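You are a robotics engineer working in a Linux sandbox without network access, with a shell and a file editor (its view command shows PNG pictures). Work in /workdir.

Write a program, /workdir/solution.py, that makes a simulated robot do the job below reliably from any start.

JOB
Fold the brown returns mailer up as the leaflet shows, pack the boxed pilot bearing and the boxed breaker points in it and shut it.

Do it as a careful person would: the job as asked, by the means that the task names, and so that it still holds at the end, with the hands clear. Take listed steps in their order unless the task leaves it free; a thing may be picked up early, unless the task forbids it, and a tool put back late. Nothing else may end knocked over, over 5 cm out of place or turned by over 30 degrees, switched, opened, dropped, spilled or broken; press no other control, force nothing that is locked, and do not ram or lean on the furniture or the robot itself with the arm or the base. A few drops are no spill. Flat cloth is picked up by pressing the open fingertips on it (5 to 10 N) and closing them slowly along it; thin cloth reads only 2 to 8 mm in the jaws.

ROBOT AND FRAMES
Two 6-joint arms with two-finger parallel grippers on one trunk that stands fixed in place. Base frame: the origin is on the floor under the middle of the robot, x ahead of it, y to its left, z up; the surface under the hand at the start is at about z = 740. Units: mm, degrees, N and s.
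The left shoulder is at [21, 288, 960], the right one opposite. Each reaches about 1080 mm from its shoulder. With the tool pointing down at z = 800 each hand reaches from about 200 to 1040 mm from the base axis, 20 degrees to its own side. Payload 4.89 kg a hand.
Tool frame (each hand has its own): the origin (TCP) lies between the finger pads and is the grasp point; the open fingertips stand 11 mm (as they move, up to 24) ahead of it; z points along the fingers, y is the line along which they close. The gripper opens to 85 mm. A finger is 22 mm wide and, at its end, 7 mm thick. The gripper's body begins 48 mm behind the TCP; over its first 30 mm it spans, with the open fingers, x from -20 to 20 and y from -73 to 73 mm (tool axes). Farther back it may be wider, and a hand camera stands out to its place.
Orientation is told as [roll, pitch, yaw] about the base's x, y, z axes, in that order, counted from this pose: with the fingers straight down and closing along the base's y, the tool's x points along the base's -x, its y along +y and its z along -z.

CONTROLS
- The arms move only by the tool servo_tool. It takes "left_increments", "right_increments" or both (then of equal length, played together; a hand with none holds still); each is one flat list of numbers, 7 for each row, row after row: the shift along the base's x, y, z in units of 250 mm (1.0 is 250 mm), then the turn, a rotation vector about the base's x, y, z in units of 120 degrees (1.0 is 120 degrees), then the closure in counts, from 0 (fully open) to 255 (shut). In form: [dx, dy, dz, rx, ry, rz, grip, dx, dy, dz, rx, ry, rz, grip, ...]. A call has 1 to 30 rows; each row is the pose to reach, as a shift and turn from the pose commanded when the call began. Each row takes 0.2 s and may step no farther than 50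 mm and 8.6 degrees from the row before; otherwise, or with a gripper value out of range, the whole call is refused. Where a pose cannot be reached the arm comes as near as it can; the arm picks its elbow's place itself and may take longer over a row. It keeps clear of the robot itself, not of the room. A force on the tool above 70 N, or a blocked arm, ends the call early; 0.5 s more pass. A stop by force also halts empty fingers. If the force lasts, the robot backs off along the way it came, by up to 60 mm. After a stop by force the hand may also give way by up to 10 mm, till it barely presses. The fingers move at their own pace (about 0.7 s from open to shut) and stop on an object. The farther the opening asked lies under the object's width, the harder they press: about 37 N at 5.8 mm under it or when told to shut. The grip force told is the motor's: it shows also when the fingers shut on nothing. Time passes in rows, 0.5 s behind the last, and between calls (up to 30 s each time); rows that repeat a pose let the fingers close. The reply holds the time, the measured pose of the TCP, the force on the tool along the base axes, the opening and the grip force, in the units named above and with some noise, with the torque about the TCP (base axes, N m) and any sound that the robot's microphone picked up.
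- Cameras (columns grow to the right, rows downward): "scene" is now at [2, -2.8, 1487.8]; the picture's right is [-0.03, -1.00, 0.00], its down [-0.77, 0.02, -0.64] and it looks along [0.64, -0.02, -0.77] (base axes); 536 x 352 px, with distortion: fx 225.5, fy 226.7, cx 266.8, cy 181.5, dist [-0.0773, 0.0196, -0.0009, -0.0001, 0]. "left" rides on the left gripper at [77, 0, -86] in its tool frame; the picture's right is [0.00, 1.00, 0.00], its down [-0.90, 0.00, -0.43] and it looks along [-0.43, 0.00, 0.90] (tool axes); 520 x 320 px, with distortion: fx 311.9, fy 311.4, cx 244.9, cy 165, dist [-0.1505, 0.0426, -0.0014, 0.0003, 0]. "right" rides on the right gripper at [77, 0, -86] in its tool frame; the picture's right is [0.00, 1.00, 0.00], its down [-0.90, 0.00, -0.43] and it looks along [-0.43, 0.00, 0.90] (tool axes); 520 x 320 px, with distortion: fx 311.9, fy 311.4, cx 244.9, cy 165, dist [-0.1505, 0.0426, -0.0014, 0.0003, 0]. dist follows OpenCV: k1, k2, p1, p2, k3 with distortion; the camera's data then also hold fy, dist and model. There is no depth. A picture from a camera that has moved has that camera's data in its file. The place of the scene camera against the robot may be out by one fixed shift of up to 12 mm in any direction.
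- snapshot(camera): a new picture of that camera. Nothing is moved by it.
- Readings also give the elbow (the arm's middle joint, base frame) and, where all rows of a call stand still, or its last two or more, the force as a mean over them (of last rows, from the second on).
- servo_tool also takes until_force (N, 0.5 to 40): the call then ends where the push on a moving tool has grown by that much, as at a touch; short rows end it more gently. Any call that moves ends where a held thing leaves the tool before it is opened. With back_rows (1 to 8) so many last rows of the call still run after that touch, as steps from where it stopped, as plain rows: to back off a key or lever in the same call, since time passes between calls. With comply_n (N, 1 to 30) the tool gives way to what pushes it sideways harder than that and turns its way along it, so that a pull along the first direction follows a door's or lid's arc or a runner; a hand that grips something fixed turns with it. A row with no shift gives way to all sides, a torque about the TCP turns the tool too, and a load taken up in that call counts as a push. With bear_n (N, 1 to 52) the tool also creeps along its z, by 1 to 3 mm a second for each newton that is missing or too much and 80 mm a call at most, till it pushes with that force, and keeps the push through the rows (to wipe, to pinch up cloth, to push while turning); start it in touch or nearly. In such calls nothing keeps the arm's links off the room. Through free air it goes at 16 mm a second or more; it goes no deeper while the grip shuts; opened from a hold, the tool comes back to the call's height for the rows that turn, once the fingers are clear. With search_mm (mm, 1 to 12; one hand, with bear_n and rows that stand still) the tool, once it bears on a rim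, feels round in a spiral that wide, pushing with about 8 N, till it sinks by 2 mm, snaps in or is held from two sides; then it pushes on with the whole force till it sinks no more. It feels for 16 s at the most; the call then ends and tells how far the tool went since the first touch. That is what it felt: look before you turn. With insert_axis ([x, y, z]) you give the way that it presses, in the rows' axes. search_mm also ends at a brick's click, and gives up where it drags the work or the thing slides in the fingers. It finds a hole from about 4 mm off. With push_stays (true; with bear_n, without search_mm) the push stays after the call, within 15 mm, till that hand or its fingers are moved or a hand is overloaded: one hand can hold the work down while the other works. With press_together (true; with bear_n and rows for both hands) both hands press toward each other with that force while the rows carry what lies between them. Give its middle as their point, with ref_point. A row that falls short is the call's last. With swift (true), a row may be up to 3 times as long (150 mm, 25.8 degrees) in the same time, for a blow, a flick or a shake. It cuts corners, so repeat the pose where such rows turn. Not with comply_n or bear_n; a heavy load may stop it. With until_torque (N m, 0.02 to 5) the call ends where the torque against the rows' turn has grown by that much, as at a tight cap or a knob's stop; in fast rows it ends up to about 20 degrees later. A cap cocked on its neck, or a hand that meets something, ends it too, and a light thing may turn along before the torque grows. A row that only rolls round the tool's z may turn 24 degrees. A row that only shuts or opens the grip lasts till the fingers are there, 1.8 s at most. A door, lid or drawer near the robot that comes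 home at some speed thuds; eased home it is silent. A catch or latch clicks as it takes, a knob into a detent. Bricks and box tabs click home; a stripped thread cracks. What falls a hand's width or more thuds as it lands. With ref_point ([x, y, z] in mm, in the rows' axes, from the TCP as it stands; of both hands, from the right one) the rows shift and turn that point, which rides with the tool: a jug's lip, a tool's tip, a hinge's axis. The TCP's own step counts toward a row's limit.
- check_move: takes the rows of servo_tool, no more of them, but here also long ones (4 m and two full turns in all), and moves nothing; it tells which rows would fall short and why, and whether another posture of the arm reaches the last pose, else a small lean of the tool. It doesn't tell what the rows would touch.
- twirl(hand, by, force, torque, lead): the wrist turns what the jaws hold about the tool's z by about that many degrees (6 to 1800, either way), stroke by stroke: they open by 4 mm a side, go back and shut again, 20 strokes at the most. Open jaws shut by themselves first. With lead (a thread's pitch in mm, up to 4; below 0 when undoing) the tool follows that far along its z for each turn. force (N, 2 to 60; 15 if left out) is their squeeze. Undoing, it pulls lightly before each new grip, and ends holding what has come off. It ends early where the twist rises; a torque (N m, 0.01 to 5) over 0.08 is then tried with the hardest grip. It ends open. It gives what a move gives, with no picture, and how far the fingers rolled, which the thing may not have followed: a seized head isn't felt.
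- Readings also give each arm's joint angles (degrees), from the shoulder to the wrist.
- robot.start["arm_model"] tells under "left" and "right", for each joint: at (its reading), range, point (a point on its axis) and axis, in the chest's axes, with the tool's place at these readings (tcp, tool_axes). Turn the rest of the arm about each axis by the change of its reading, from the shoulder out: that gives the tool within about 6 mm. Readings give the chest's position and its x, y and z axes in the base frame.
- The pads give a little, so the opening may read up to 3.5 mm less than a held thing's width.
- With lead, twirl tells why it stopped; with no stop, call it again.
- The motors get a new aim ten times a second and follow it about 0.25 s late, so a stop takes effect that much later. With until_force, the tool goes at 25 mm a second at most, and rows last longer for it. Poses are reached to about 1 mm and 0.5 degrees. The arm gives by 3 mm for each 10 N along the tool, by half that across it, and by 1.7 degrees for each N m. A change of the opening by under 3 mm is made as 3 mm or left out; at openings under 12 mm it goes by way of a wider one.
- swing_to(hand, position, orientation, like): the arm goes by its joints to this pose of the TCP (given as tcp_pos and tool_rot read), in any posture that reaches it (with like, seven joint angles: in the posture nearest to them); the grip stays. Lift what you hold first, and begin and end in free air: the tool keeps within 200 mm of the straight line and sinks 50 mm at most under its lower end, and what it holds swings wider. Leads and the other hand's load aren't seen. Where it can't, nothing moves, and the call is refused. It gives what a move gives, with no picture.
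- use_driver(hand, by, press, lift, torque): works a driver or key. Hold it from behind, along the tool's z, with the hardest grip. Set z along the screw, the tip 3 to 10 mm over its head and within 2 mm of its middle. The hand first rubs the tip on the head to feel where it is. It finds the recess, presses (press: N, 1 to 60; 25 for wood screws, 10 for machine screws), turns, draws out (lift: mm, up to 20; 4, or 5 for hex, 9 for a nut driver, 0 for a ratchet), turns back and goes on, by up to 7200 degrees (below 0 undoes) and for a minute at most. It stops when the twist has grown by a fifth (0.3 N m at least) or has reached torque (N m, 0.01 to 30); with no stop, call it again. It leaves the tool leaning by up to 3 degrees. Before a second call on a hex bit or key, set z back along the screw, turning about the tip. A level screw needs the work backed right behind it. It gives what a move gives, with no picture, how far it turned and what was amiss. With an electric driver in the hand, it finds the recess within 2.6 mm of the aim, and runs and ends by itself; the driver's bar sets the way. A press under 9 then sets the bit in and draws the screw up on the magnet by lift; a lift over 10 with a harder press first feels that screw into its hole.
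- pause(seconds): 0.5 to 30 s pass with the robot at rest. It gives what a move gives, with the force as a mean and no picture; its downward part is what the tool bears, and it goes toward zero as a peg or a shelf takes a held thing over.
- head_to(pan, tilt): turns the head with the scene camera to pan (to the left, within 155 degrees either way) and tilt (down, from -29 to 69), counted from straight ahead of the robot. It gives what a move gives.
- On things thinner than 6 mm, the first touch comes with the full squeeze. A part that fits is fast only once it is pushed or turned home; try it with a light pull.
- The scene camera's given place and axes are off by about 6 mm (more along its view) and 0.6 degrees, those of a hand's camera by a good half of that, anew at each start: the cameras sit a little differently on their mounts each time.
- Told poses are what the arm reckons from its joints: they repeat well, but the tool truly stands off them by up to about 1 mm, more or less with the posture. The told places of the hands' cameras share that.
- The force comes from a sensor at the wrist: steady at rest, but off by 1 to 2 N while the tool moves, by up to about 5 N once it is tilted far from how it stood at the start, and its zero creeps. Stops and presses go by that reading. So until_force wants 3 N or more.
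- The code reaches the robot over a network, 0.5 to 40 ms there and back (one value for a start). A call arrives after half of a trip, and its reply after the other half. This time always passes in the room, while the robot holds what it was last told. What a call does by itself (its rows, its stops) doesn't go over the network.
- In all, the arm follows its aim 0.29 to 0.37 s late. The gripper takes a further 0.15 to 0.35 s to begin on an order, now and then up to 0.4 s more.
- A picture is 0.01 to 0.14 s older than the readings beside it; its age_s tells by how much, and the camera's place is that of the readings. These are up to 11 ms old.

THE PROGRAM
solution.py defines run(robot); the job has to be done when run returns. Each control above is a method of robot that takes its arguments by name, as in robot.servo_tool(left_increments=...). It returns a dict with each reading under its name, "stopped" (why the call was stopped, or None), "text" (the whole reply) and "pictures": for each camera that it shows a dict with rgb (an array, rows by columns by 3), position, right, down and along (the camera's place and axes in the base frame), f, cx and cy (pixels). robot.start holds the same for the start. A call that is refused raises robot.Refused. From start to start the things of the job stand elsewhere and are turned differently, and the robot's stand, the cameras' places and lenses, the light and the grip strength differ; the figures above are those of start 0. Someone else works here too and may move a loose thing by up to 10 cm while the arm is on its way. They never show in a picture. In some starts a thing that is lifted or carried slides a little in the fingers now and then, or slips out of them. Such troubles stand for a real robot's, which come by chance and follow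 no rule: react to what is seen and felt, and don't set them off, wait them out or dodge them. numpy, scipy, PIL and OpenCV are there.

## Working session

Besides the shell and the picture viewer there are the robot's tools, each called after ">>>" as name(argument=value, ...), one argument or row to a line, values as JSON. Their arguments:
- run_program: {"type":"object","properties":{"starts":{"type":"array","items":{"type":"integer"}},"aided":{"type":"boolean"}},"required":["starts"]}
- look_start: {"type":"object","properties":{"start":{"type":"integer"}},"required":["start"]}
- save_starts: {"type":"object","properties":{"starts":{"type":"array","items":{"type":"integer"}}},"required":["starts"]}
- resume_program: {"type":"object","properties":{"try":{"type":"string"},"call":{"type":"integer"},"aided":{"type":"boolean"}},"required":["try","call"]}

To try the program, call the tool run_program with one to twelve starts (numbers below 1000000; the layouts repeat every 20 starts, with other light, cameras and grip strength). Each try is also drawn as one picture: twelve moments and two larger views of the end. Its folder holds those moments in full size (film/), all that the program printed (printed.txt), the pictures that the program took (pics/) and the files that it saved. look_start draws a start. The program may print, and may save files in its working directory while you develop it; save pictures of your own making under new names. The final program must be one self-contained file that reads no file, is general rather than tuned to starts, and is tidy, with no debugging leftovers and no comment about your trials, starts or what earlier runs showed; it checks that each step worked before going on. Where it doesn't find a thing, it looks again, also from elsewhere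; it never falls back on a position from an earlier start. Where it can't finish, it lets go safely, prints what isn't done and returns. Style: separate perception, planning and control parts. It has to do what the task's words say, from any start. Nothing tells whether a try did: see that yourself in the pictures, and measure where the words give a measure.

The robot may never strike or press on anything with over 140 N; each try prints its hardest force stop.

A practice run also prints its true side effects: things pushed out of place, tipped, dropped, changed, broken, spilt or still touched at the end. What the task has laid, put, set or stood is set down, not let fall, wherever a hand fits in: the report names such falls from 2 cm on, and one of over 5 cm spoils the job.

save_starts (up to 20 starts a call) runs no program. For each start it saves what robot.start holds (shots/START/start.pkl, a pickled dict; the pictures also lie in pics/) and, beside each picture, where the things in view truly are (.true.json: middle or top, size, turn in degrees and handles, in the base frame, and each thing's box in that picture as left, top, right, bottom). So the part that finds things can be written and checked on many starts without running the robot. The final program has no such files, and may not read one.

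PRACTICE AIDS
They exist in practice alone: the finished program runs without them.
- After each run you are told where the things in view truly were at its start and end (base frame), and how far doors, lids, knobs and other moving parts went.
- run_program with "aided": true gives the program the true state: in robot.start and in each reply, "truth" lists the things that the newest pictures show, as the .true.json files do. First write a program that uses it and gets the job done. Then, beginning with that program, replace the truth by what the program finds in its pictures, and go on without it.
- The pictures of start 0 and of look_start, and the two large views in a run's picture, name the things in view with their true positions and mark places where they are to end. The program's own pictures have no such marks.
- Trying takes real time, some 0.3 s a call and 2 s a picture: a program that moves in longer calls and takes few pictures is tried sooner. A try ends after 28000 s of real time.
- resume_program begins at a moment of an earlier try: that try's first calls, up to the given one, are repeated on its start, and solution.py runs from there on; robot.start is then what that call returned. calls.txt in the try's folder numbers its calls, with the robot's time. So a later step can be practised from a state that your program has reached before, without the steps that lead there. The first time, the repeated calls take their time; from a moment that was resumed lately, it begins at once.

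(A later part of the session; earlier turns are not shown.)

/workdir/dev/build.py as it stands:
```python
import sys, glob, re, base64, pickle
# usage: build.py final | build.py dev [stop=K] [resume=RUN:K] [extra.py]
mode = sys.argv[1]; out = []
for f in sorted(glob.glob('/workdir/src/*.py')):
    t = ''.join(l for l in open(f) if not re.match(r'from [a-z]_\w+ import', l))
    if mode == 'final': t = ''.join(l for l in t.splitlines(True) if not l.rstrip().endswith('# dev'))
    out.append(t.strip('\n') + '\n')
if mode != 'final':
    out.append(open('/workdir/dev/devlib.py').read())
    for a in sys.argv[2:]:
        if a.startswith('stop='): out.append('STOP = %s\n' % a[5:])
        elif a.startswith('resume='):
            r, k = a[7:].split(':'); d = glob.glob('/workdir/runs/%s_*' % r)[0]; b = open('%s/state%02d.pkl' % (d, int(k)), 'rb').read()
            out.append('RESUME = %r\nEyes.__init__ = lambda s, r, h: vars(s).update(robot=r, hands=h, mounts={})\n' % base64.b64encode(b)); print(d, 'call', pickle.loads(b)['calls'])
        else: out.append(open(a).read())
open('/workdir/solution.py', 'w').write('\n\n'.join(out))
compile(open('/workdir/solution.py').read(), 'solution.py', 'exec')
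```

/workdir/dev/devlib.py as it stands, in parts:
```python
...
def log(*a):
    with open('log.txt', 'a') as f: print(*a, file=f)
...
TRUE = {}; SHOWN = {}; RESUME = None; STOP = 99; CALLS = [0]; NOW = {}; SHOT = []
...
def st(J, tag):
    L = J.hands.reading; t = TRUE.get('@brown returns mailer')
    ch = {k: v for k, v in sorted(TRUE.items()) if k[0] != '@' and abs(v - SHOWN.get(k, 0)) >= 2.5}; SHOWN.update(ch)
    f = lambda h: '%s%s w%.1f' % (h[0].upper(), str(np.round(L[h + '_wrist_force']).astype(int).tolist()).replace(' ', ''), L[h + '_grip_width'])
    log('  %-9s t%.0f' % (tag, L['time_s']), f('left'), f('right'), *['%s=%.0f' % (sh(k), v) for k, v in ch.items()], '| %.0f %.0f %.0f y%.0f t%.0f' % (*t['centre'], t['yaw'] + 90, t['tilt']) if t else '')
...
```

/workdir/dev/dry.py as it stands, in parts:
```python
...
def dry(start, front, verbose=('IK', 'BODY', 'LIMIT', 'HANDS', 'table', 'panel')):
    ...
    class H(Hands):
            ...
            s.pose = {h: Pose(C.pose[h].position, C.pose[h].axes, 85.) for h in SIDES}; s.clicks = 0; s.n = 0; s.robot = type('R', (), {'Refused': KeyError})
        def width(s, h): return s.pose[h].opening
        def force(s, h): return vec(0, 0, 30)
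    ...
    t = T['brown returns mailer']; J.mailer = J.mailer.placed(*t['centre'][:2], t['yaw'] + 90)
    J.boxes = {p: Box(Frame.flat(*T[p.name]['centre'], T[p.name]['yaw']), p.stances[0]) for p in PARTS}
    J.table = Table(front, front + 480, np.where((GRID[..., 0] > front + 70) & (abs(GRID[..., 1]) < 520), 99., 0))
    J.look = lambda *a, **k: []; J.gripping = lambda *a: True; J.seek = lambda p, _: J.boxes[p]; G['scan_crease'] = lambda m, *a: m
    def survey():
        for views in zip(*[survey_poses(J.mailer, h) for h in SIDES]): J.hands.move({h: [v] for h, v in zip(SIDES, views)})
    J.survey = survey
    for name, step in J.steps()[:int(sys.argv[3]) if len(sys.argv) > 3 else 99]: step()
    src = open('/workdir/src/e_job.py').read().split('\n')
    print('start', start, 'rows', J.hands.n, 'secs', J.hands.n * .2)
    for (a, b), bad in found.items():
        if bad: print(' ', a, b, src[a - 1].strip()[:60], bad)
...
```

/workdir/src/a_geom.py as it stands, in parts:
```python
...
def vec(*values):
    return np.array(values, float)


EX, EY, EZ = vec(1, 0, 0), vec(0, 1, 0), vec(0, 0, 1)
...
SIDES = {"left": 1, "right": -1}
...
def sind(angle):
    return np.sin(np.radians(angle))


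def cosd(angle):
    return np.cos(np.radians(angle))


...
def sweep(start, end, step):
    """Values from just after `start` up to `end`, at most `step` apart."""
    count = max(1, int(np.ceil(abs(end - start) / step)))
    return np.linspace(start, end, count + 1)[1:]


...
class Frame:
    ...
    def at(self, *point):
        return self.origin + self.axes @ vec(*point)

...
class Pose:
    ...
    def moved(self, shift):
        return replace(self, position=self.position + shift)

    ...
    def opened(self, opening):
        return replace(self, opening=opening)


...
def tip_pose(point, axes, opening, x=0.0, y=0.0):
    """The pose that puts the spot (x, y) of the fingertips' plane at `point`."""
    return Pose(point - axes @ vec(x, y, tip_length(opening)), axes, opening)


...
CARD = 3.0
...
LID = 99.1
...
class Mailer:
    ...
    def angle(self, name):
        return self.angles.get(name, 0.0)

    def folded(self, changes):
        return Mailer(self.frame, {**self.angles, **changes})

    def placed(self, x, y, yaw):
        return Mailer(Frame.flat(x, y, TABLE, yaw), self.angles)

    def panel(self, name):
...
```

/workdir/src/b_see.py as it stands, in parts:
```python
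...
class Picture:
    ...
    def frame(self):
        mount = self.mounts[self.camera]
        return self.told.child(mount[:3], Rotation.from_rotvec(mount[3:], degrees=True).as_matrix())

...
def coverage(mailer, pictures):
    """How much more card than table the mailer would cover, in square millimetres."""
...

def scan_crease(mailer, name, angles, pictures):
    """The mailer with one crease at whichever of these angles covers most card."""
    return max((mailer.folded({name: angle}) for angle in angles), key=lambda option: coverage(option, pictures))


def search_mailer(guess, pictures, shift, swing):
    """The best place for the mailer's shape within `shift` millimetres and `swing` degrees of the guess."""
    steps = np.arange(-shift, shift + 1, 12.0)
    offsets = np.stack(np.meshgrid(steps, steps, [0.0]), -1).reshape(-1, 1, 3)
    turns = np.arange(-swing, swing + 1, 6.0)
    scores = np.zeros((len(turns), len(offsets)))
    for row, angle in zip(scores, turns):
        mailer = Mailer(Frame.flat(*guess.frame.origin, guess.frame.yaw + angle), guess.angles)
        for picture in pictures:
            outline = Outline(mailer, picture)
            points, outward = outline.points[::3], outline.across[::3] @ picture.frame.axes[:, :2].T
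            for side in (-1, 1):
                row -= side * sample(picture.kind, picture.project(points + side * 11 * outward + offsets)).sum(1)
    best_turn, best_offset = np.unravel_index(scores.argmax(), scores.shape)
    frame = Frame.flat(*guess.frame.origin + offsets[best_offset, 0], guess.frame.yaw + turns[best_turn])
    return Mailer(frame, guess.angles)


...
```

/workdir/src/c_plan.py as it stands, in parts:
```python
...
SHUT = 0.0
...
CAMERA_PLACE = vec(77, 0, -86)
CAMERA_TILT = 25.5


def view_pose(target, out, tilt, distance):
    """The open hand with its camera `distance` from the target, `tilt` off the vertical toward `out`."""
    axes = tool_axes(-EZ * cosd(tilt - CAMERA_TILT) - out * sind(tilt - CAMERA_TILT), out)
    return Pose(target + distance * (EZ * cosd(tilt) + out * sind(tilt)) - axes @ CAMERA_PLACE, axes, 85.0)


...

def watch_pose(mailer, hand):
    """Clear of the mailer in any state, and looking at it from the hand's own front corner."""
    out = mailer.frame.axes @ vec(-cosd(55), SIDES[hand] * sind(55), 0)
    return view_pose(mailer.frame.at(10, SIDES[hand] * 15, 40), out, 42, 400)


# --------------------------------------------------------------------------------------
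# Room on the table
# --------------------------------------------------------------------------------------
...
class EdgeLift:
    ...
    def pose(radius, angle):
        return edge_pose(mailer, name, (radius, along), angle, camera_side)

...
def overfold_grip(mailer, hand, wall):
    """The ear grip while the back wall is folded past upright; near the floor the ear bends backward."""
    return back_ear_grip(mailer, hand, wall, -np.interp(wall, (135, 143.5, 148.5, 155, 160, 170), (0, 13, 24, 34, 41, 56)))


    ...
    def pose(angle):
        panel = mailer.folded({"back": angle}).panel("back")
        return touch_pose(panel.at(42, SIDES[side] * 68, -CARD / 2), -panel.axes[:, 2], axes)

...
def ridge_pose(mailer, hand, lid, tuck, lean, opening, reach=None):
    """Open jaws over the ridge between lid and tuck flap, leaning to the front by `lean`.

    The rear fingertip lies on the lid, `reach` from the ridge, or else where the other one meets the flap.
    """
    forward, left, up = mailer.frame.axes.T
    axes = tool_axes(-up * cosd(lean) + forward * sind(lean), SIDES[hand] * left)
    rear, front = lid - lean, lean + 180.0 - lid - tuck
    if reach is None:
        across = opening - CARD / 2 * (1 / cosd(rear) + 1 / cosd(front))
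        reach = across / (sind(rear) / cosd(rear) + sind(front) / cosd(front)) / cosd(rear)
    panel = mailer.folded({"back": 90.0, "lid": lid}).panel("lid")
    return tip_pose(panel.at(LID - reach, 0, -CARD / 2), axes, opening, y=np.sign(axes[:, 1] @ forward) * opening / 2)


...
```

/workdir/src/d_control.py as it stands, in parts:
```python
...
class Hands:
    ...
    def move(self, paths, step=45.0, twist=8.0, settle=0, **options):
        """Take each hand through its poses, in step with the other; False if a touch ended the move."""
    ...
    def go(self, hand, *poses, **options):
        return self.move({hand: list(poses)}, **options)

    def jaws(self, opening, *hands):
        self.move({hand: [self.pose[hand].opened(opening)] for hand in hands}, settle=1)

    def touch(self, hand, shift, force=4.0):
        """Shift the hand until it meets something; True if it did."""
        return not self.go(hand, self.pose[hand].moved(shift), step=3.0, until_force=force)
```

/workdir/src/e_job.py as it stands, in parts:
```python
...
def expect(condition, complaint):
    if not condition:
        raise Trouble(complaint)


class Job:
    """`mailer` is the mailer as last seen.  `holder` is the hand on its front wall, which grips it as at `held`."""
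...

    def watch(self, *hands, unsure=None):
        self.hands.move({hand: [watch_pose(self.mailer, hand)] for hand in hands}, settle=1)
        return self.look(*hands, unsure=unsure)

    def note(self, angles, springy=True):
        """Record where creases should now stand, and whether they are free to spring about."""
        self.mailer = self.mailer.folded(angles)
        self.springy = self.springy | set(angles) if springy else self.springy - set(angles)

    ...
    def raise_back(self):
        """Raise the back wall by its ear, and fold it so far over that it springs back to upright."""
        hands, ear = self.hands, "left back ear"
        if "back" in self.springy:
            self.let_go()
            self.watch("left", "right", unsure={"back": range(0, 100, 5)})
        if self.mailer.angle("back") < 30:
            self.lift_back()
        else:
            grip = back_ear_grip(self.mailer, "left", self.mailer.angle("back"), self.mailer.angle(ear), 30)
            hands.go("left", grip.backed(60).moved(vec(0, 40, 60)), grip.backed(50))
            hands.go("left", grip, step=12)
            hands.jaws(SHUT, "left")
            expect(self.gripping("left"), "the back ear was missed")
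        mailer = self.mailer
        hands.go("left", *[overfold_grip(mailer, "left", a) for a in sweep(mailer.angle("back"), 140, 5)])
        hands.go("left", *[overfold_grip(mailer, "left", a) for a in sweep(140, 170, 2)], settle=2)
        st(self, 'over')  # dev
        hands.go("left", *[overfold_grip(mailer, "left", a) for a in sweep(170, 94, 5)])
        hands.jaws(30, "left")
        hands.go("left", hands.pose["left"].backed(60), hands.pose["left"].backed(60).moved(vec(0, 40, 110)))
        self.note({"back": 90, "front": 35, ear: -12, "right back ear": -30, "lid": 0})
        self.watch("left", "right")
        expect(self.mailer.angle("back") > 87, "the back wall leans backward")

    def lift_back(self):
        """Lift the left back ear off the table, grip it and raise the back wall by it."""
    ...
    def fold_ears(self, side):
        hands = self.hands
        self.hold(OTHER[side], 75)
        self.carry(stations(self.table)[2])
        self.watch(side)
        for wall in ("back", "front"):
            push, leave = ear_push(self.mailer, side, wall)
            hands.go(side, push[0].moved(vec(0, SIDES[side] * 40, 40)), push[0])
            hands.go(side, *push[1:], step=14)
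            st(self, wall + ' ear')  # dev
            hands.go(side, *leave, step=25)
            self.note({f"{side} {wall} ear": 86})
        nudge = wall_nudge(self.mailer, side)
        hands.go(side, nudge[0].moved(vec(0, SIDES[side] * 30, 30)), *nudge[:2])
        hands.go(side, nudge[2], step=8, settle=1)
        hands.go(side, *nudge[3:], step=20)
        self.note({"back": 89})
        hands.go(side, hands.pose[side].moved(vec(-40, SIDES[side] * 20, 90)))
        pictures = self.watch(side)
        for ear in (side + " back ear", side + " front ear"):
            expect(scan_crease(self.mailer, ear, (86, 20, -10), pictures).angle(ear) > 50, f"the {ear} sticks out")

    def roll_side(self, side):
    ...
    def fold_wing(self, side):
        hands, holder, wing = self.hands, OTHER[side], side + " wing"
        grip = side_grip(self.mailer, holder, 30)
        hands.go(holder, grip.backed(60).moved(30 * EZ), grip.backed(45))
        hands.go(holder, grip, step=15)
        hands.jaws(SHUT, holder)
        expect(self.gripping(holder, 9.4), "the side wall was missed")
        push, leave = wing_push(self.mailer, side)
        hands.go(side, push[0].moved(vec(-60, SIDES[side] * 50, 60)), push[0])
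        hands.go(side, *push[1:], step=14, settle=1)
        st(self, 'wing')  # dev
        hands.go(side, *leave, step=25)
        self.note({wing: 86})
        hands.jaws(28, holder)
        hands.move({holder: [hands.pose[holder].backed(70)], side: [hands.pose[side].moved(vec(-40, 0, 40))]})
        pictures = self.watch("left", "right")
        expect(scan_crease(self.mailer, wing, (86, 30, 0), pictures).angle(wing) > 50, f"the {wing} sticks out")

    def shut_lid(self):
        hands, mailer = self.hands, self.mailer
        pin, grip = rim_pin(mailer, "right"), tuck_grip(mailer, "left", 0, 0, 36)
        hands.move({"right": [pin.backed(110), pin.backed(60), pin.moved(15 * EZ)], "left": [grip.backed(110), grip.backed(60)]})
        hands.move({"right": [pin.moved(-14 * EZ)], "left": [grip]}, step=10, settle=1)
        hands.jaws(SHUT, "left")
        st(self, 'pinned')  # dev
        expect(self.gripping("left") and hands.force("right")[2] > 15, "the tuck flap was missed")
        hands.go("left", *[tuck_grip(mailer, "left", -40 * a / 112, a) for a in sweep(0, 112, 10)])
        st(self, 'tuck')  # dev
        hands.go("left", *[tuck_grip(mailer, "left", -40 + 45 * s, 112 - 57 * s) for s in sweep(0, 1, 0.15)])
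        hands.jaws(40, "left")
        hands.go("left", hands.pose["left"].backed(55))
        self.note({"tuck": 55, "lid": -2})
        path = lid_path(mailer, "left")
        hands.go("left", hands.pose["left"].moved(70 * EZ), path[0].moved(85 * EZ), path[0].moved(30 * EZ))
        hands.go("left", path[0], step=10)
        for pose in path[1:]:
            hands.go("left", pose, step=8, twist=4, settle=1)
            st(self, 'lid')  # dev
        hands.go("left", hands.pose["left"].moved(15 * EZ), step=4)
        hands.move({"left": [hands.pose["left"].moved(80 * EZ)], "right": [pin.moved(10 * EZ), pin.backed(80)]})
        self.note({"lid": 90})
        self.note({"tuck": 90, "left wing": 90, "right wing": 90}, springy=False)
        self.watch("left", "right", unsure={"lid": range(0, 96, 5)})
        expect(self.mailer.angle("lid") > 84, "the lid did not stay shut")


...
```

>>> resume_program(
  try="042_start0",
  call=82,
  aided=true,
)

```text
start 0: the program ran to its end; ended at 601 s after 262 calls; force stops 0; side effects: none; picture: runs/048_start0/film.png
truly, at the start (base frame, mm): brown returns mailer middle [596.0, -83.0, 741.0], turned -93.0 degrees; boxed pilot bearing middle [669.0, 228.0, 749.0], turned -128.0 degrees; brown returns mailer inside top [600.0, -83.0, 743.0], turned -93.0 degrees; boxed breaker points middle [590.0, -372.0, 749.0], turned -87.0 degrees; brown returns mailer left inner wall middle [606.0, 106.0, 741.0], turned to -0.0 degrees (shut 90.0, open 0.0); brown returns mailer left wall top middle [604.0, 72.0, 741.0], turned to -0.0 degrees (shut 90.0, open 0.0); brown returns mailer left front ear middle [520.0, 29.0, 741.0], turned to -0.0 degrees (shut 90.0, open 0.0); brown returns mailer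 left outer wall middle [602.0, 37.0, 741.0], turned to -0.0 degrees (shut 90.0, open 0.0); brown returns mailer right inner wall middle [586.0, -271.0, 741.0], turned to -0.0 degrees (shut 90.0, open 0.0); brown returns mailer right wall top middle [587.0, -237.0, 741.0], turned to -0.0 degrees (shut 90.0, open 0.0); brown returns mailer left back ear middle [683.0, 20.0, 741.0], turned to 0.0 degrees (shut 90.0, open 0.0); brown returns mailer right outer wall middle [589.0, -202.0, 741.0], turned to -0.0 degrees (shut 90.0, open 0.0); brown returns mailer front wall middle [513.0, -78.0, 741.0], turned to 0.0 degrees (shut 90.0, open 0.0); brown returns mailer right back ear middle [671.0, -194.0, 741.0], turned to 0.0 degrees (shut 90.0, open 0.0); brown returns mailer right front ear middle [508.0, -186.0, 741.0], turned to -0.0 degrees (shut 90.0, open 0.0); brown returns mailer left lid wing middle [765.0, 9.0, 741.0], turned to 0.0 degrees (shut 90.0, open 0.0)
truly, at the end (base frame, mm): brown returns mailer right wall top middle [570.0, -81.0, 804.0], turned to 91.8 degrees (shut 90.0, open 0.0); brown returns mailer left wall top middle [553.0, 89.0, 804.0], turned to 91.9 degrees (shut 90.0, open 0.0); brown returns mailer right lid wing middle [571.0, -73.0, 779.0], turned to 89.0 degrees (shut 90.0, open 0.0); brown returns mailer left lid wing middle [556.0, 81.0, 779.0], turned to 89.0 degrees (shut 90.0, open 0.0); brown returns mailer right outer wall middle [571.0, -84.0, 773.0], turned to 89.6 degrees (shut 90.0, open 0.0); brown returns mailer left outer wall middle [553.0, 92.0, 773.0], turned to 89.6 degrees (shut 90.0, open 0.0); brown returns mailer right inner wall middle [570.0, -77.0, 774.0], turned to 87.6 degrees (shut 90.0, open 0.0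); brown returns mailer left inner wall middle [554.0, 85.0, 774.0], turned to 87.4 degrees (shut 90.0, open 0.0); brown returns mailer lid middle [562.0, 4.0, 802.0], turned to 91.3 degrees (shut 90.0, open 0.0); brown returns mailer front wall middle [510.0, -1.0, 773.0], turned to 89.3 degrees (shut 90.0, open 0.0); brown returns mailer tuck flap middle [513.0, -1.0, 772.0], turned to 88.3 degrees (shut 90.0, open 0.0); brown returns mailer back wall middle [613.0, 9.0, 773.0], turned to 91.0 degrees (shut 90.0, open 0.0)
truly, parts that move: brown returns mailer left inner wall turns from 90 (shut) to 0 (open) degrees: -0 at the start, -0.1 to 107.6 on the way, 87.4 at the end; brown returns mailer left wall top turns from 90 (shut) to 0 (open) degrees: -0 at the start, -0.1 to 99.3 on the way, 91.9 at the end; brown returns mailer left front ear turns from 90 (shut) to 0 (open) degrees: -0 at the start, -0 to 170.8 on the way, 89.5 at the end; brown returns mailer left outer wall turns from 90 (shut) to 0 (open) degrees: -0 at the start, -0 to 90.4 on the way, 89.6 at the end; brown returns mailer right inner wall turns from 90 (shut) to 0 (open) degrees: -0 at the start, -0.1 to 109.8 on the way, 87.6 at the end; brown returns mailer right wall top turns from 90 (shut) to 0 (open) degrees: -0 at the start, -0.1 to 94.2 on the way, 91.8 at the end; brown returns mailer left back ear turns from 90 (shut) to 0 (open) degrees: 0 at the start, -59.4 to 166.7 on the way, 89.4 at the end; brown returns mailer right outer wall turns from 90 (shut) to 0 (open) degrees: -0 at the start, -0.5 to 90.4 on the way, 89.6 at the end
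Could not fold the left ears in: the left front ear sticks out
Could not pack the boxed breaker points: the part slipped out
Could not tuck the lid in: the lid did not stay shut
Could not tuck the lid in: the tuck flap was missed
Could not tuck the lid in: the tuck flap was missed
Could not tuck the lid in: the tuck flap was missed
Not done: tuck the lid in
```

```bash
cd /workdir && cat runs/048*/log.txt | grep -v share | cut -c1-200
```

```text
== 3 raise the back wall (call 82)
  seen1 t0 542 -0 y-0.2 err +0.2 +1.0 -0.2
  bite      t125 L[4,10,3] w60.8 R[-2,-7,6] w3.2 front=80 | 541 -4 741 y-1 t0
  lifted    t129 L[1,2,3] w60.5 R[-3,-5,8] w3.2 Lbe=75 | 541 -3 741 y-1 t0
  ear grip  t137 L[0,-3,0] w2.9 R[0,0,6] w3.2 Lbe=60 | 542 -1 741 y0 t0
  wall up   t141 L[0,-1,2] w3.2 R[1,0,6] w3.2 back=95 Lbe=-0 | 543 -1 741 y0 t0
  over      t155 L[1,-1,16] w3.6 R[0,0,1] w85.1 back=158 front=35 Lbe=-59 Louter=4 Rbe=-60 | 530 1 748 y-4 t4
  seen2 t0 547 -4 y4.1 err -0.7 +0.1 +0.1 back=89/87 front=37/36 Lbe=-11/-12 lid=-1/1 Rbe=-28/-28
== 4 fold the left ears in (call 108)
  seen3 t0 547 -4 y4.1 err -0.6 +0.0 +0.1 back=88/87 front=38/36 Lbe=-11/-12 lid=0/1 Rbe=-28/-28
  holding   t174 L[0,0,0] w85.1 R[1,1,3] w3.2 back=84 front=50 Lbe=-12 Louter=0 Lwing=4 Rbe=-28 | 550 -4 741 y4 t0
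  seen4 t0 571 -1 y-0.1 err -0.9 -1.5 -0.1 back=83/82 Lbe=-11/-12 lid=1/1 Rbe=-28/-28
  back ear  t186 L[-2,2,0] w0.0 R[1,-1,3] w2.9 back=77 front=74 Lbe=167 | 572 -1 742 y0 t0
  front ear t196 L[0,1,0] w0.0 R[0,-2,4] w3.2 Lbe=84 Lfe=169 | 572 0 741 y0 t0
  seen5 t0 570 -2 y0.1 err -0.8 -1.7 +0.1 back=84/83 Lbe=83/84 Lfe=70/87 lid=-0/0 Rbe=-27/-27
  TROUBLE the left front ear sticks out t208 L[0,1,0] w85.1 R[-3,-1,8] w3.2 back=83 Lfe=87 | 571 0 741 y0 t0
  seen6 t0 570 -1 y-0.0 err -1.0 -1.5 -0.0 back=83/82 Lbe=83/84 Lfe=63/87 lid=-0/0 Rbe=-28/-27
  back ear  t219 L[-2,1,0] w0.0 R[1,-1,2] w2.9 back=76 Lbe=166 | 572 0 742 y0 t0
  front ear t228 L[0,0,0] w0.0 R[0,0,2] w3.2 Lbe=88 Lfe=171 | 571 0 742 y0 t0
  seen7 t0 570 -2 y0.1 err -0.8 -1.8 +0.1 back=87/86 Lbe=85/88 Lfe=72/91 lid=-1/0 Rbe=-27/-27
== 5 fold the right ears in (call 150)
  holding   t250 L[0,1,1] w3.2 R[0,-1,1] w25.9 back=83 front=84 Lfe=91 | 571 0 742 y0 t0
  seen8 t0 570 1 y-0.0 err -1.3 +0.6 -0.0 back=85/83 Lbe=91/88 Lfe=-16/91 lid=-3/0 Rbe=-26/-27
  back ear  t262 L[0,1,1] w2.9 R[0,-2,0] w0.0 back=75 front=74 Rbe=163 | 571 1 742 y1 t0
  front ear t271 L[-2,1,1] w2.9 R[2,-2,0] w0.0 Rbe=83 Rfe=170 | 570 0 742 y0 t0
  seen9 t0 570 1 y-0.1 err -1.1 +1.4 -0.1 back=88/87 Lbe=93/88 Lfe=-25/91 lid=-2/0 Rbe=90/83 Rfe=71/86
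== 6 roll the right side in (call 173)
  under     t288 L[0,1,1] w3.2 R[1,-2,0] w0.0 back=85 front=60 Louter=10 Rfe=86 | 570 2 756 y0 t10
  over      t294 L[-1,1,0] w2.9 R[0,-1,2] w0.0 front=90 Louter=1 Rbe=90 Rfe=90 Rinner=13 Router=90 Rtop=56 | 572 1 742 y0 t0
  !! stopped in row 25 (right hand): the held thing left the tool; the commanded pose is now the measured one [] []
  astride   t301 L[0,-3,2] w3.2 R[0,1,0] w29.2 Rinner=67 Rtop=92 | 571 0 742 y0 t0
  squeezed  t308 L[-1,2,2] w2.9 R[1,-1,3] w9.2 Rinner=110 Rtop=70 | 571 1 741 y0 t0
  ** t=313.9 click
  rim       t314 L[2,-1,1] w2.9 R[-5,1,24] w0.0 back=88 Rinner=85 Rtop=94 | 571 0 741 y0 t0
== 7 roll the left side in (call 184)
  holding   t326 L[0,0,0] w25.9 R[1,0,0] w2.9 | 570 0 745 y0 t4
  seen10 t0 570 -2 y0.0 err -0.2 -1.6 +0.0 Lbe=85/88 Lfe=-0/91 lid=-1/0
  under     t333 L[-1,0,0] w0.0 R[0,-1,0] w2.9 | 571 -1 752 y0 t7
  over      t339 L[0,2,2] w0.0 R[0,-2,0] w2.9 Linner=13 Louter=90 Ltop=57 | 571 -1 742 y0 t0
  !! stopped in row 26 (left hand): the held thing left the tool; the commanded pose is now the measured one [] []
  astride   t346 L[0,0,3] w28.1 R[1,-1,-1] w2.9 Linner=60 Ltop=99 | 571 0 742 y0 t0
  squeezed  t349 L[0,3,4] w9.2 R[0,-5,1] w2.9 Linner=108 Ltop=73 | 571 -1 742 y0 t0
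  ** t=355.1 click
  rim       t355 L[-6,1,23] w0.0 R[2,0,1] w2.9 Linner=85 Ltop=94 | 571 0 741 y0 t0
== 8 pack the boxed breaker points (call 205)
  yellow by right 589 -435 y93  err -1.0 +0.3 +1
  picked    t372 L[0,0,0] w85.1 R[0,0,0] w36.0 | 570 0 741 y0 t0
  !! stopped in row 11 (right hand): the held thing left the tool; the commanded pose is now the measured one ['right'] []
  TROUBLE the part slipped out t377 L[0,0,0] w85.1 R[0,-1,0] w0.0 | 570 0 741 y0 t0
  yellow by right 556 -324 y46  err -1.3 -1.4 -0
  yellow by right 555 -322 y46  err -1.8 +1.0 -0
  picked    t396 L[0,0,0] w85.1 R[0,0,1] w36.0 | 570 0 741 y0 t0
  seen11 t0 569 -1 y0.0 err -1.2 -1.2 +0.0 lid=-1/-0
  down      t408 L[0,0,0] w85.1 R[0,-1,1] w36.0 | 570 0 741 y0 t0
  seen12 t0 569 1 y-0.1 err -1.0 +0.8 -0.1 lid=-1/-1
== 9 pack the boxed pilot bearing (call 240)
  blue by left 679 304 y52  err -0.7 -1.4 +1
  picked    t428 L[0,0,0] w52.0 R[-1,0,1] w85.1 | 570 0 741 y0 t0
  seen13 t0 569 0 y0.1 err -1.1 +0.0 +0.1 lid=-1/-1
  down      t440 L[0,0,0] w52.0 R[1,-1,1] w85.1 | 570 0 741 y0 t0
  seen14 t0 569 -1 y-0.1 err -1.4 -0.8 -0.1 lid=-1/-1
== 10 fold the right wing in (call 259)
  wing      t463 L[1,2,0] w9.5 R[-1,-1,1] w0.0 lid=-4 Rwing=165 | 571 0 741 y0 t0
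  seen15 t0 568 -1 y-0.0 err -1.6 -0.1 -0.0 lid=-2/-2 Rwing=84/85
== 11 fold the left wing in (call 271)
  wing      t485 L[-3,1,0] w0.0 R[0,-1,1] w9.5 Lwing=166 Rwing=85 | 571 -2 741 y-1 t0
  seen16 t0 569 -2 y-0.3 err -2.1 -0.8 -0.3 Lwing=85/86 lid=-2/-1 Rwing=84/85
== 12 tuck the lid in (call 283)
  pinned    t499 L[1,0,0] w2.9 R[-4,-1,26] w0.0 Lwing=86 lid=1 | 571 -1 741 y0 t0
  tuck      t503 L[0,3,7] w3.2 R[-1,-3,23] w0.0 lid=-32 tuck=108 | 572 -1 741 y-1 t0
  lid       t515 L[3,-1,-1] w85.1 R[-1,-4,23] w0.0 back=91 lid=14 tuck=54 | 572 -1 741 y-1 t0
  lid       t516 L[6,2,3] w85.1 R[-1,-2,22] w0.0 lid=27 | 569 0 741 y1 t0
  lid       t518 L[2,0,4] w67.7 R[-1,-3,22] w0.0 tuck=66 | 563 1 741 y5 t0
  !! stopped in row 5 (left hand): the held thing left the tool; the commanded pose is now the measured one [] []
  lid       t520 L[0,0,2] w62.8 R[-1,-8,21] w0.0 lid=33 Rwing=88 tuck=84 | 562 2 741 y5 t0
  lid       t523 L[-2,-2,2] w58.3 R[-1,-8,20] w0.0 lid=41 tuck=103 | 562 2 741 y5 t0
  lid       t524 L[-1,3,3] w48.8 R[-1,-8,20] w0.0 Lwing=88 lid=45 tuck=117 | 562 2 741 y5 t0
  lid       t526 L[1,2,2] w45.2 R[-1,-7,20] w0.0 lid=51 | 562 2 741 y5 t0
  !! stopped in row 3 (left hand): the held thing left the tool; the commanded pose is now the measured one [] []
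  lid       t530 L[0,4,2] w38.3 R[-2,-2,24] w0.0 lid=62 tuck=121 | 562 3 742 y6 t0
  lid       t531 L[3,1,2] w60.5 R[-2,-3,24] w0.0 Linner=87 lid=66 tuck=105 | 562 3 741 y6 t0
  lid       t532 L[1,0,3] w60.5 R[-2,-2,24] w0.0 lid=76 tuck=101 | 562 3 741 y6 t0
  lid       t534 L[1,0,3] w60.5 R[-1,-2,24] w0.0 Ltop=92 lid=84 tuck=95 | 562 3 741 y6 t0
  lid       t535 L[-1,0,3] w59.9 R[-1,-2,23] w0.0 lid=91 tuck=89 | 562 3 741 y6 t0
  lid       t536 L[0,1,8] w60.8 R[-1,-2,23] w0.0 | 562 3 741 y6 t0
  seen17 t0 559 3 y5.5 err -2.0 +0.5 -0.5 lid=81/92
  TROUBLE the lid did not stay shut t541 L[0,0,0] w85.1 R[0,0,0] w85.1 | 561 3 741 y6 t0
  pinned    t550 L[0,0,0] w0.0 R[-5,-3,31] w0.0 | 561 3 741 y6 t0
  TROUBLE the tuck flap was missed t550 L[0,0,0] w0.0 R[-5,-3,31] w0.0 | 561 3 741 y6 t0
  pinned    t568 L[0,0,0] w0.0 R[-6,-2,30] w0.0 | 561 3 741 y6 t0
  TROUBLE the tuck flap was missed t568 L[0,0,0] w0.0 R[-6,-2,30] w0.0 | 561 3 741 y6 t0
  pinned    t586 L[0,0,0] w0.0 R[-6,-2,31] w0.0 | 561 3 741 y6 t0
  TROUBLE the tuck flap was missed t586 L[0,0,0] w0.0 R[-6,-2,31] w0.0 | 561 3 741 y6 t0
```

View /workdir/runs/048_start0/film.png

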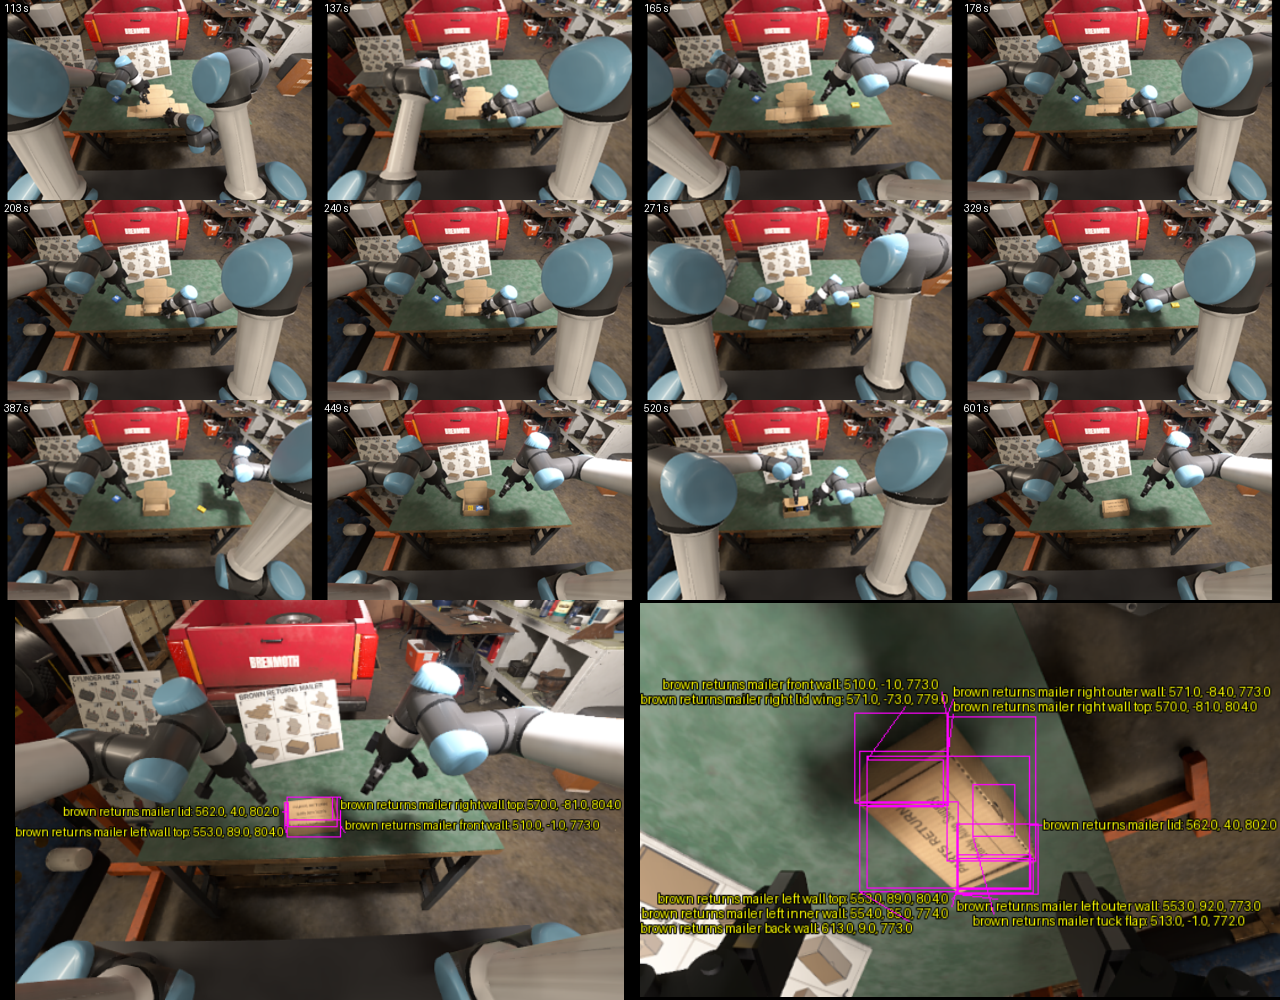

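```bash
cd /workdir && cat > dev/x2.py <<'E'
def exp(self):
    hands = self.hands; self.lift_back(); mailer = self.mailer
    for top, hold in ((164, 0), (164, 8), (164, 0), (168, 0), (168, 8)):
        hands.go("left", *[overfold_grip(mailer, "left", a) for a in sweep(96, 140, 5)])
        hands.go("left", *[overfold_grip(mailer, "left", a) for a in sweep(140, top, 2)], settle=2)
        if hold: hands.reading = hands.robot.pause(seconds=hold)
        st(self, 'over%d' % top); mx = TRUE['back']
        hands.go("left", *[overfold_grip(mailer, "left", a) for a in sweep(top, 96, 5)])
        hands.jaws(40, "left"); hands.go("left", hands.pose["left"], settle=1); A = [TRUE['back']]
        for s in (3, 6, 10, 20): hands.robot.pause(seconds=s); A.append(TRUE['back'])
        log('     hold', hold, 'max', mx, 'rest', A)
        t = TRUE['@brown returns mailer']; mailer = mailer.placed(*t['centre'][:2], t['yaw'] + 90)
        hands.go("left", overfold_grip(mailer, "left", 88).opened(36)); hands.jaws(SHUT, "left")
    hands.jaws(40, "left"); raise SystemExit
Job.raise_back = exp
E
python3 dev/build.py dev resume=042:3 stop=4 dev/x2.py
```

```text
/workdir/runs/042_start0 call 82
```

>>> resume_program(
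  try="042_start0",
  call=82,
  aided=true,
)

```text
start 0: the program ran to its end; ended at 462 s after 75 calls; force stops 0; side effects: none; picture: runs/049_start0/film.png
truly, at the start (base frame, mm): brown returns mailer middle [596.0, -83.0, 741.0], turned -93.0 degrees; boxed pilot bearing middle [669.0, 228.0, 749.0], turned -128.0 degrees; brown returns mailer inside top [600.0, -83.0, 743.0], turned -93.0 degrees; boxed breaker points middle [590.0, -372.0, 749.0], turned -87.0 degrees; brown returns mailer left inner wall middle [606.0, 106.0, 741.0], turned to -0.0 degrees (shut 90.0, open 0.0); brown returns mailer left wall top middle [604.0, 72.0, 741.0], turned to -0.0 degrees (shut 90.0, open 0.0); brown returns mailer left front ear middle [520.0, 29.0, 741.0], turned to -0.0 degrees (shut 90.0, open 0.0); brown returns mailer left outer wall middle [602.0, 37.0, 741.0], turned to -0.0 degrees (shut 90.0, open 0.0); brown returns mailer right inner wall middle [586.0, -271.0, 741.0], turned to -0.0 degrees (shut 90.0, open 0.0); brown returns mailer right wall top middle [587.0, -237.0, 741.0], turned to -0.0 degrees (shut 90.0, open 0.0); brown returns mailer left back ear middle [683.0, 20.0, 741.0], turned to 0.0 degrees (shut 90.0, open 0.0); brown returns mailer right outer wall middle [589.0, -202.0, 741.0], turned to -0.0 degrees (shut 90.0, open 0.0); brown returns mailer front wall middle [513.0, -78.0, 741.0], turned to 0.0 degrees (shut 90.0, open 0.0); brown returns mailer right back ear middle [671.0, -194.0, 741.0], turned to 0.0 degrees (shut 90.0, open 0.0); brown returns mailer right front ear middle [508.0, -186.0, 741.0], turned to -0.0 degrees (shut 90.0, open 0.0); brown returns mailer left lid wing middle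 [765.0, 9.0, 741.0], turned to 0.0 degrees (shut 90.0, open 0.0)
truly, at the end (base frame, mm): brown returns mailer middle [546.0, -7.0, 741.0], turned -82.0 degrees; boxed pilot bearing middle [680.0, 305.0, 749.0], turned -129.0 degrees; brown returns mailer inside top [550.0, -7.0, 743.0], turned -82.0 degrees; boxed breaker points middle [590.0, -435.0, 749.0], turned -88.0 degrees; brown returns mailer left back ear middle [591.0, 106.0, 771.0], turned to -15.8 degrees (shut 90.0, open 0.0); brown returns mailer left lid wing middle [589.0, 99.0, 854.0], turned to 1.3 degrees (shut 90.0, open 0.0); brown returns mailer left outer wall middle [531.0, 112.0, 742.0], turned to 0.4 degrees (shut 90.0, open 0.0); brown returns mailer left wall top middle [526.0, 146.0, 742.0], turned to 0.8 degrees (shut 90.0, open 0.0); brown returns mailer left inner wall middle [522.0, 180.0, 743.0], turned to 0.7 degrees (shut 90.0, open 0.0); brown returns mailer back wall middle [599.0, 0.0, 773.0], turned to 87.8 degrees (shut 90.0, open 0.0); brown returns mailer lid middle [602.0, 0.0, 854.0], turned to -0.6 degrees (shut 90.0, open 0.0); brown returns mailer left front ear middle [455.0, 89.0, 755.0], turned to 1.3 degrees (shut 90.0, open 0.0); brown returns mailer tuck flap middle [606.0, 1.0, 932.0], turned to 0.0 degrees (shut 90.0, open 0.0); brown returns mailer front wall middle [468.0, -18.0, 755.0], turned to 26.2 degrees (shut 90.0, open 0.0); brown returns mailer right back ear middle [626.0, -100.0, 771.0], turned to -38.8 degrees (shut 90.0, open 0.0); brown returns mailer right lid wing middle [615.0, -99.0, 854.0], turned to 0.1 degrees (shut 90.0, open 0.0)
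truly, parts that move: brown returns mailer left inner wall turns from 90 (shut) to 0 (open) degrees: -0 at the start, -0.1 to 0.7 on the way, 0.7 at the end; brown returns mailer left wall top turns from 90 (shut) to 0 (open) degrees: -0 at the start, -0.1 to 5.6 on the way, 0.8 at the end; brown returns mailer left front ear turns from 90 (shut) to 0 (open) degrees: -0 at the start, -0 to 10.9 on the way, 1.3 at the end; brown returns mailer left outer wall turns from 90 (shut) to 0 (open) degrees: -0 at the start, -0 to 12.8 on the way, 0.4 at the end; brown returns mailer right inner wall turns from 90 (shut) to 0 (open) degrees: -0 at the start, -0.1 to -0 on the way, -0.1 at the end; brown returns mailer right wall top turns from 90 (shut) to 0 (open) degrees: -0 at the start, -0.1 to -0 on the way, -0.1 at the end; brown returns mailer left back ear turns from 90 (shut) to 0 (open) degrees: 0 at the start, -65.3 to 75.1 on the way, -15.8 at the end; brown returns mailer right outer wall turns from 90 (shut) to 0 (open) degrees: -0 at the start, -0.4 to 0.4 on the way, 0.2 at the end
```

```bash
cd /workdir && cat runs/049*/log.txt | tail -11 | cut -c1-220
```

```text
  wall up   t141 L[0,0,2] w3.2 R[0,-1,6] w2.9 back=96 Lbe=-0 | 542 -1 741 y0 t0
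  over164   t155 L[4,-1,16] w4.3 R[0,-1,1] w85.1 back=155 front=39 Lbe=-50 Louter=4 Rbe=-47 | 537 -1 748 y-1 t4
     hold 0 max 154.8 rest [84.4, 84.4, 84.4, 84.4, 84.4]
  over164   t222 L[3,-1,14] w3.6 R[0,-1,0] w85.1 Rbe=-57 | 535 -1 750 y-2 t5
     hold 8 max 155.8 rest [94.1, 94.1, 94.1, 94.1, 94.1]
  over164   t281 L[5,0,14] w3.6 R[0,-1,0] w85.1 | 538 -3 750 y-1 t5
     hold 0 max 155.8 rest [94.1, 94.1, 94.1, 94.1, 94.1]
  over168   t339 L[4,0,15] w3.6 R[0,-1,0] w85.1 back=158 front=27 Lbe=-60 Lfe=4 Louter=7 Rbe=-64 | 531 -3 752 y-1 t7
     hold 0 max 158.3 rest [95.3, 95.3, 95.3, 95.3, 95.3]
  over168   t407 L[1,3,14] w3.2 R[-1,-1,0] w85.1 front=13 Lbe=-65 Lfe=11 Louter=13 Rbe=-69 | 535 -3 761 y2 t13
     hold 8 max 159.5 rest [96.0, 96.0, 96.0, 96.0, 96.0]
```

```bash
cd /workdir
python3 - <<'E'
p='src/c_plan.py'; t=open(p).read()
old=t[t.index('def watch_pose(mailer, hand):'):t.index('# --------------------------------------------------------------------------------------\n# Room on the table')]
new='''def watch_pose(mailer, hand, bearing=FRONT_CORNER):
    """Clear of the mailer in any state, and looking at it from a corner on the hand's own side."""
    out = mailer.frame.axes @ vec(cosd(bearing), SIDES[hand] * sind(bearing), 0)
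    return view_pose(mailer.frame.at(10, SIDES[hand] * 15, 40), out, 42, 400)


'''
t=t.replace(old,new)
t=t.replace('CAMERA_TILT = 25.5\n','CAMERA_TILT = 25.5\nFRONT_CORNER, REAR_CORNER = 125.0, 62.0\n')
t=t.replace('''    return tip_pose(panel.at(LID - reach, 0, -CARD / 2), axes, opening, y=np.sign(axes[:, 1] @ forward) * opening / 2)''','''    spot = panel.at(LID - reach, -SIDES[hand] * 30, -CARD / 2)
    return tip_pose(spot, axes, opening, y=np.sign(axes[:, 1] @ forward) * opening / 2)''')
open(p,'w').write(t)

p='src/b_see.py'; t=open(p).read()
old=t[t.index('def scan_crease('):t.index('def search_mailer(')]
new='''def scan_crease(mailer, name, angles, pictures):
    """The mailer with one crease at whichever of these angles covers most card, if that is clearly more."""
    best = max((mailer.folded({name: angle}) for angle in angles), key=lambda option: coverage(option, pictures))
    log('      scan', name, best.angle(name), round(coverage(best, pictures) - coverage(mailer, pictures)))  # dev
    return best if coverage(best, pictures) > coverage(mailer, pictures) + 400 else mailer


'''
t=t.replace(old,new)
open(p,'w').write(t)

p='src/e_job.py'; t=open(p).read()
t=t.replace('''sweep(140, 170, 2)], settle=2)
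''','''sweep(140, 164, 2)])
        hands.wait(8)
''').replace('sweep(170, 94, 5)','sweep(164, 96, 5)').replace('''self.mailer.angle("back") > 87''','''self.mailer.angle("back") > 88''')
t=t.replace('''self.note({"back": 90, "front": 35, ear: -12, "right back ear": -30, "lid": 0})''','''self.note({"back": 93, "front": 37, ear: -8, "right back ear": -28, "lid": 0})''')
t=t.replace('''    def watch(self, *hands, unsure=None):
        self.hands.move({hand: [watch_pose(self.mailer, hand)] for hand in hands}, settle=1)''','''    def watch(self, *hands, unsure=None, bearing=FRONT_CORNER):
        self.hands.move({hand: [watch_pose(self.mailer, hand, bearing)] for hand in hands}, settle=1)''')
t=t.replace('''            self.note({f"{side} {wall} ear": 86})
''','''            self.note({f"{side} {wall} ear": 86}, springy=False)
''')
t=t.replace('''        hands.go(side, hands.pose[side].moved(vec(-40, SIDES[side] * 20, 90)))
        pictures = self.watch(side)
        for ear in (side + " back ear", side + " front ear"):
            expect(scan_crease(self.mailer, ear, (86, 20, -10), pictures).angle(ear) > 50, f"the {ear} sticks out")
''','''        hands.go(side, hands.pose[side].moved(vec(0, SIDES[side] * 20, 90)))
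        pictures = self.watch(side, bearing=REAR_CORNER)
        for ear in (side + " back ear", side + " front ear"):
            expect(scan_crease(self.mailer, ear, (20, 0, -25), pictures).angle(ear) > 50, f"the {ear} sticks out")
''')
t=t.replace('(86, 30, 0), pictures).angle(wing)','(30, 0), pictures).angle(wing)')
t=t.replace('pin.moved(-14 * EZ)','pin.moved(-19 * EZ)')
t=t.replace('''        hands.go("left", hands.pose["left"].moved(15 * EZ), step=4)''','''        hands.wait(6)
        hands.go("left", hands.pose["left"].moved(15 * EZ), step=4)''')
t=t.replace('''self.watch("left", "right", unsure={"lid": range(0, 96, 5)})''','''self.watch("left", "right", unsure={"lid": range(0, 86, 5)}, bearing=REAR_CORNER)''')
open(p,'w').write(t)

p='src/d_control.py'; t=open(p).read()
t=t.replace('''    def touch(self''','''    def wait(self, seconds):
        """Hold still: a crease takes its set with time."""
        self.reading = self.robot.pause(seconds=seconds)

    def touch(self''')
open(p,'w').write(t)
E
sed -i 's/        def width(s, h)/        def wait(s, t): pass\n        def width(s, h)/' dev/dry.py
(python3 dev/dry.py 9 425 > /tmp/d9.txt 2>&1 &) ; python3 dev/dry.py 10 525 > /tmp/d10.txt 2>&1; sleep 3; cat /tmp/d9.txt /tmp/d10.txt | cut -c1-230
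```

```text
start 9 rows 1820 secs 364.0
  264 0 hands.move({"left": [pin.moved(60 * EZ), pin.moved(8 * EZ)], {'HANDS': 28}
  247 269 self.hands.go(hand, lift.beside.moved(20 * EZ)) {'HANDS': 29}
  248 269 self.hands.go(hand, lift.beside, step=8, settle=2) {'HANDS': 21}
  249 269 self.hands.go(hand, *lift.bite, step=5, settle=2) {'HANDS': 19}
  251 269 self.hands.go(hand, *lift.lift, step=9) {'HANDS': 23}
  328 283 hands.go("right", hands.pose["right"].moved(vec(0, -130, 30) {'r BODY elbow': 1}
  339 31 hands.go(side, *push[1:], step=14) {'l body/left wing': 3}
  476 0 hands.go("left", pose, step=8, twist=4, settle=1) {'l body/tuck': 0}
  480 0 hands.move({"left": [hands.pose["left"].moved(80 * EZ)], "ri {'l link/tuck': 1}
start 10 rows 1916 secs 383.20000000000005
  264 0 hands.move({"left": [pin.moved(60 * EZ), pin.moved(8 * EZ)], {'HANDS': 28}
  247 269 self.hands.go(hand, lift.beside.moved(20 * EZ)) {'HANDS': 29}
  248 269 self.hands.go(hand, lift.beside, step=8, settle=2) {'HANDS': 21}
  249 269 self.hands.go(hand, *lift.bite, step=5, settle=2) {'HANDS': 19}
  251 269 self.hands.go(hand, *lift.lift, step=9) {'HANDS': 23}
  339 31 hands.go(side, *push[1:], step=14) {'l body/left wing': 3}
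  476 0 hands.go("left", pose, step=8, twist=4, settle=1) {'l body/tuck': 0}
  480 0 hands.move({"left": [hands.pose["left"].moved(80 * EZ)], "ri {'l link/tuck': 1}
```

```bash
cd /workdir && python3 dev/build.py dev; cat > dev/brief.sh <<'E'
#!/bin/bash
# brief.sh RUN... : only the lines that matter
for r in "$@"; do for d in /workdir/runs/${r}_*; do echo "=== $d"; grep -E "TROUBLE|!!|SOUGHT|sought|PACKED" $d/log.txt | grep -v "held thing left" | cut -c1-210; tail -1 $d/log.txt | cut -c1-150; done; done
E
chmod +x dev/brief.sh
```

```text
(no output)
```

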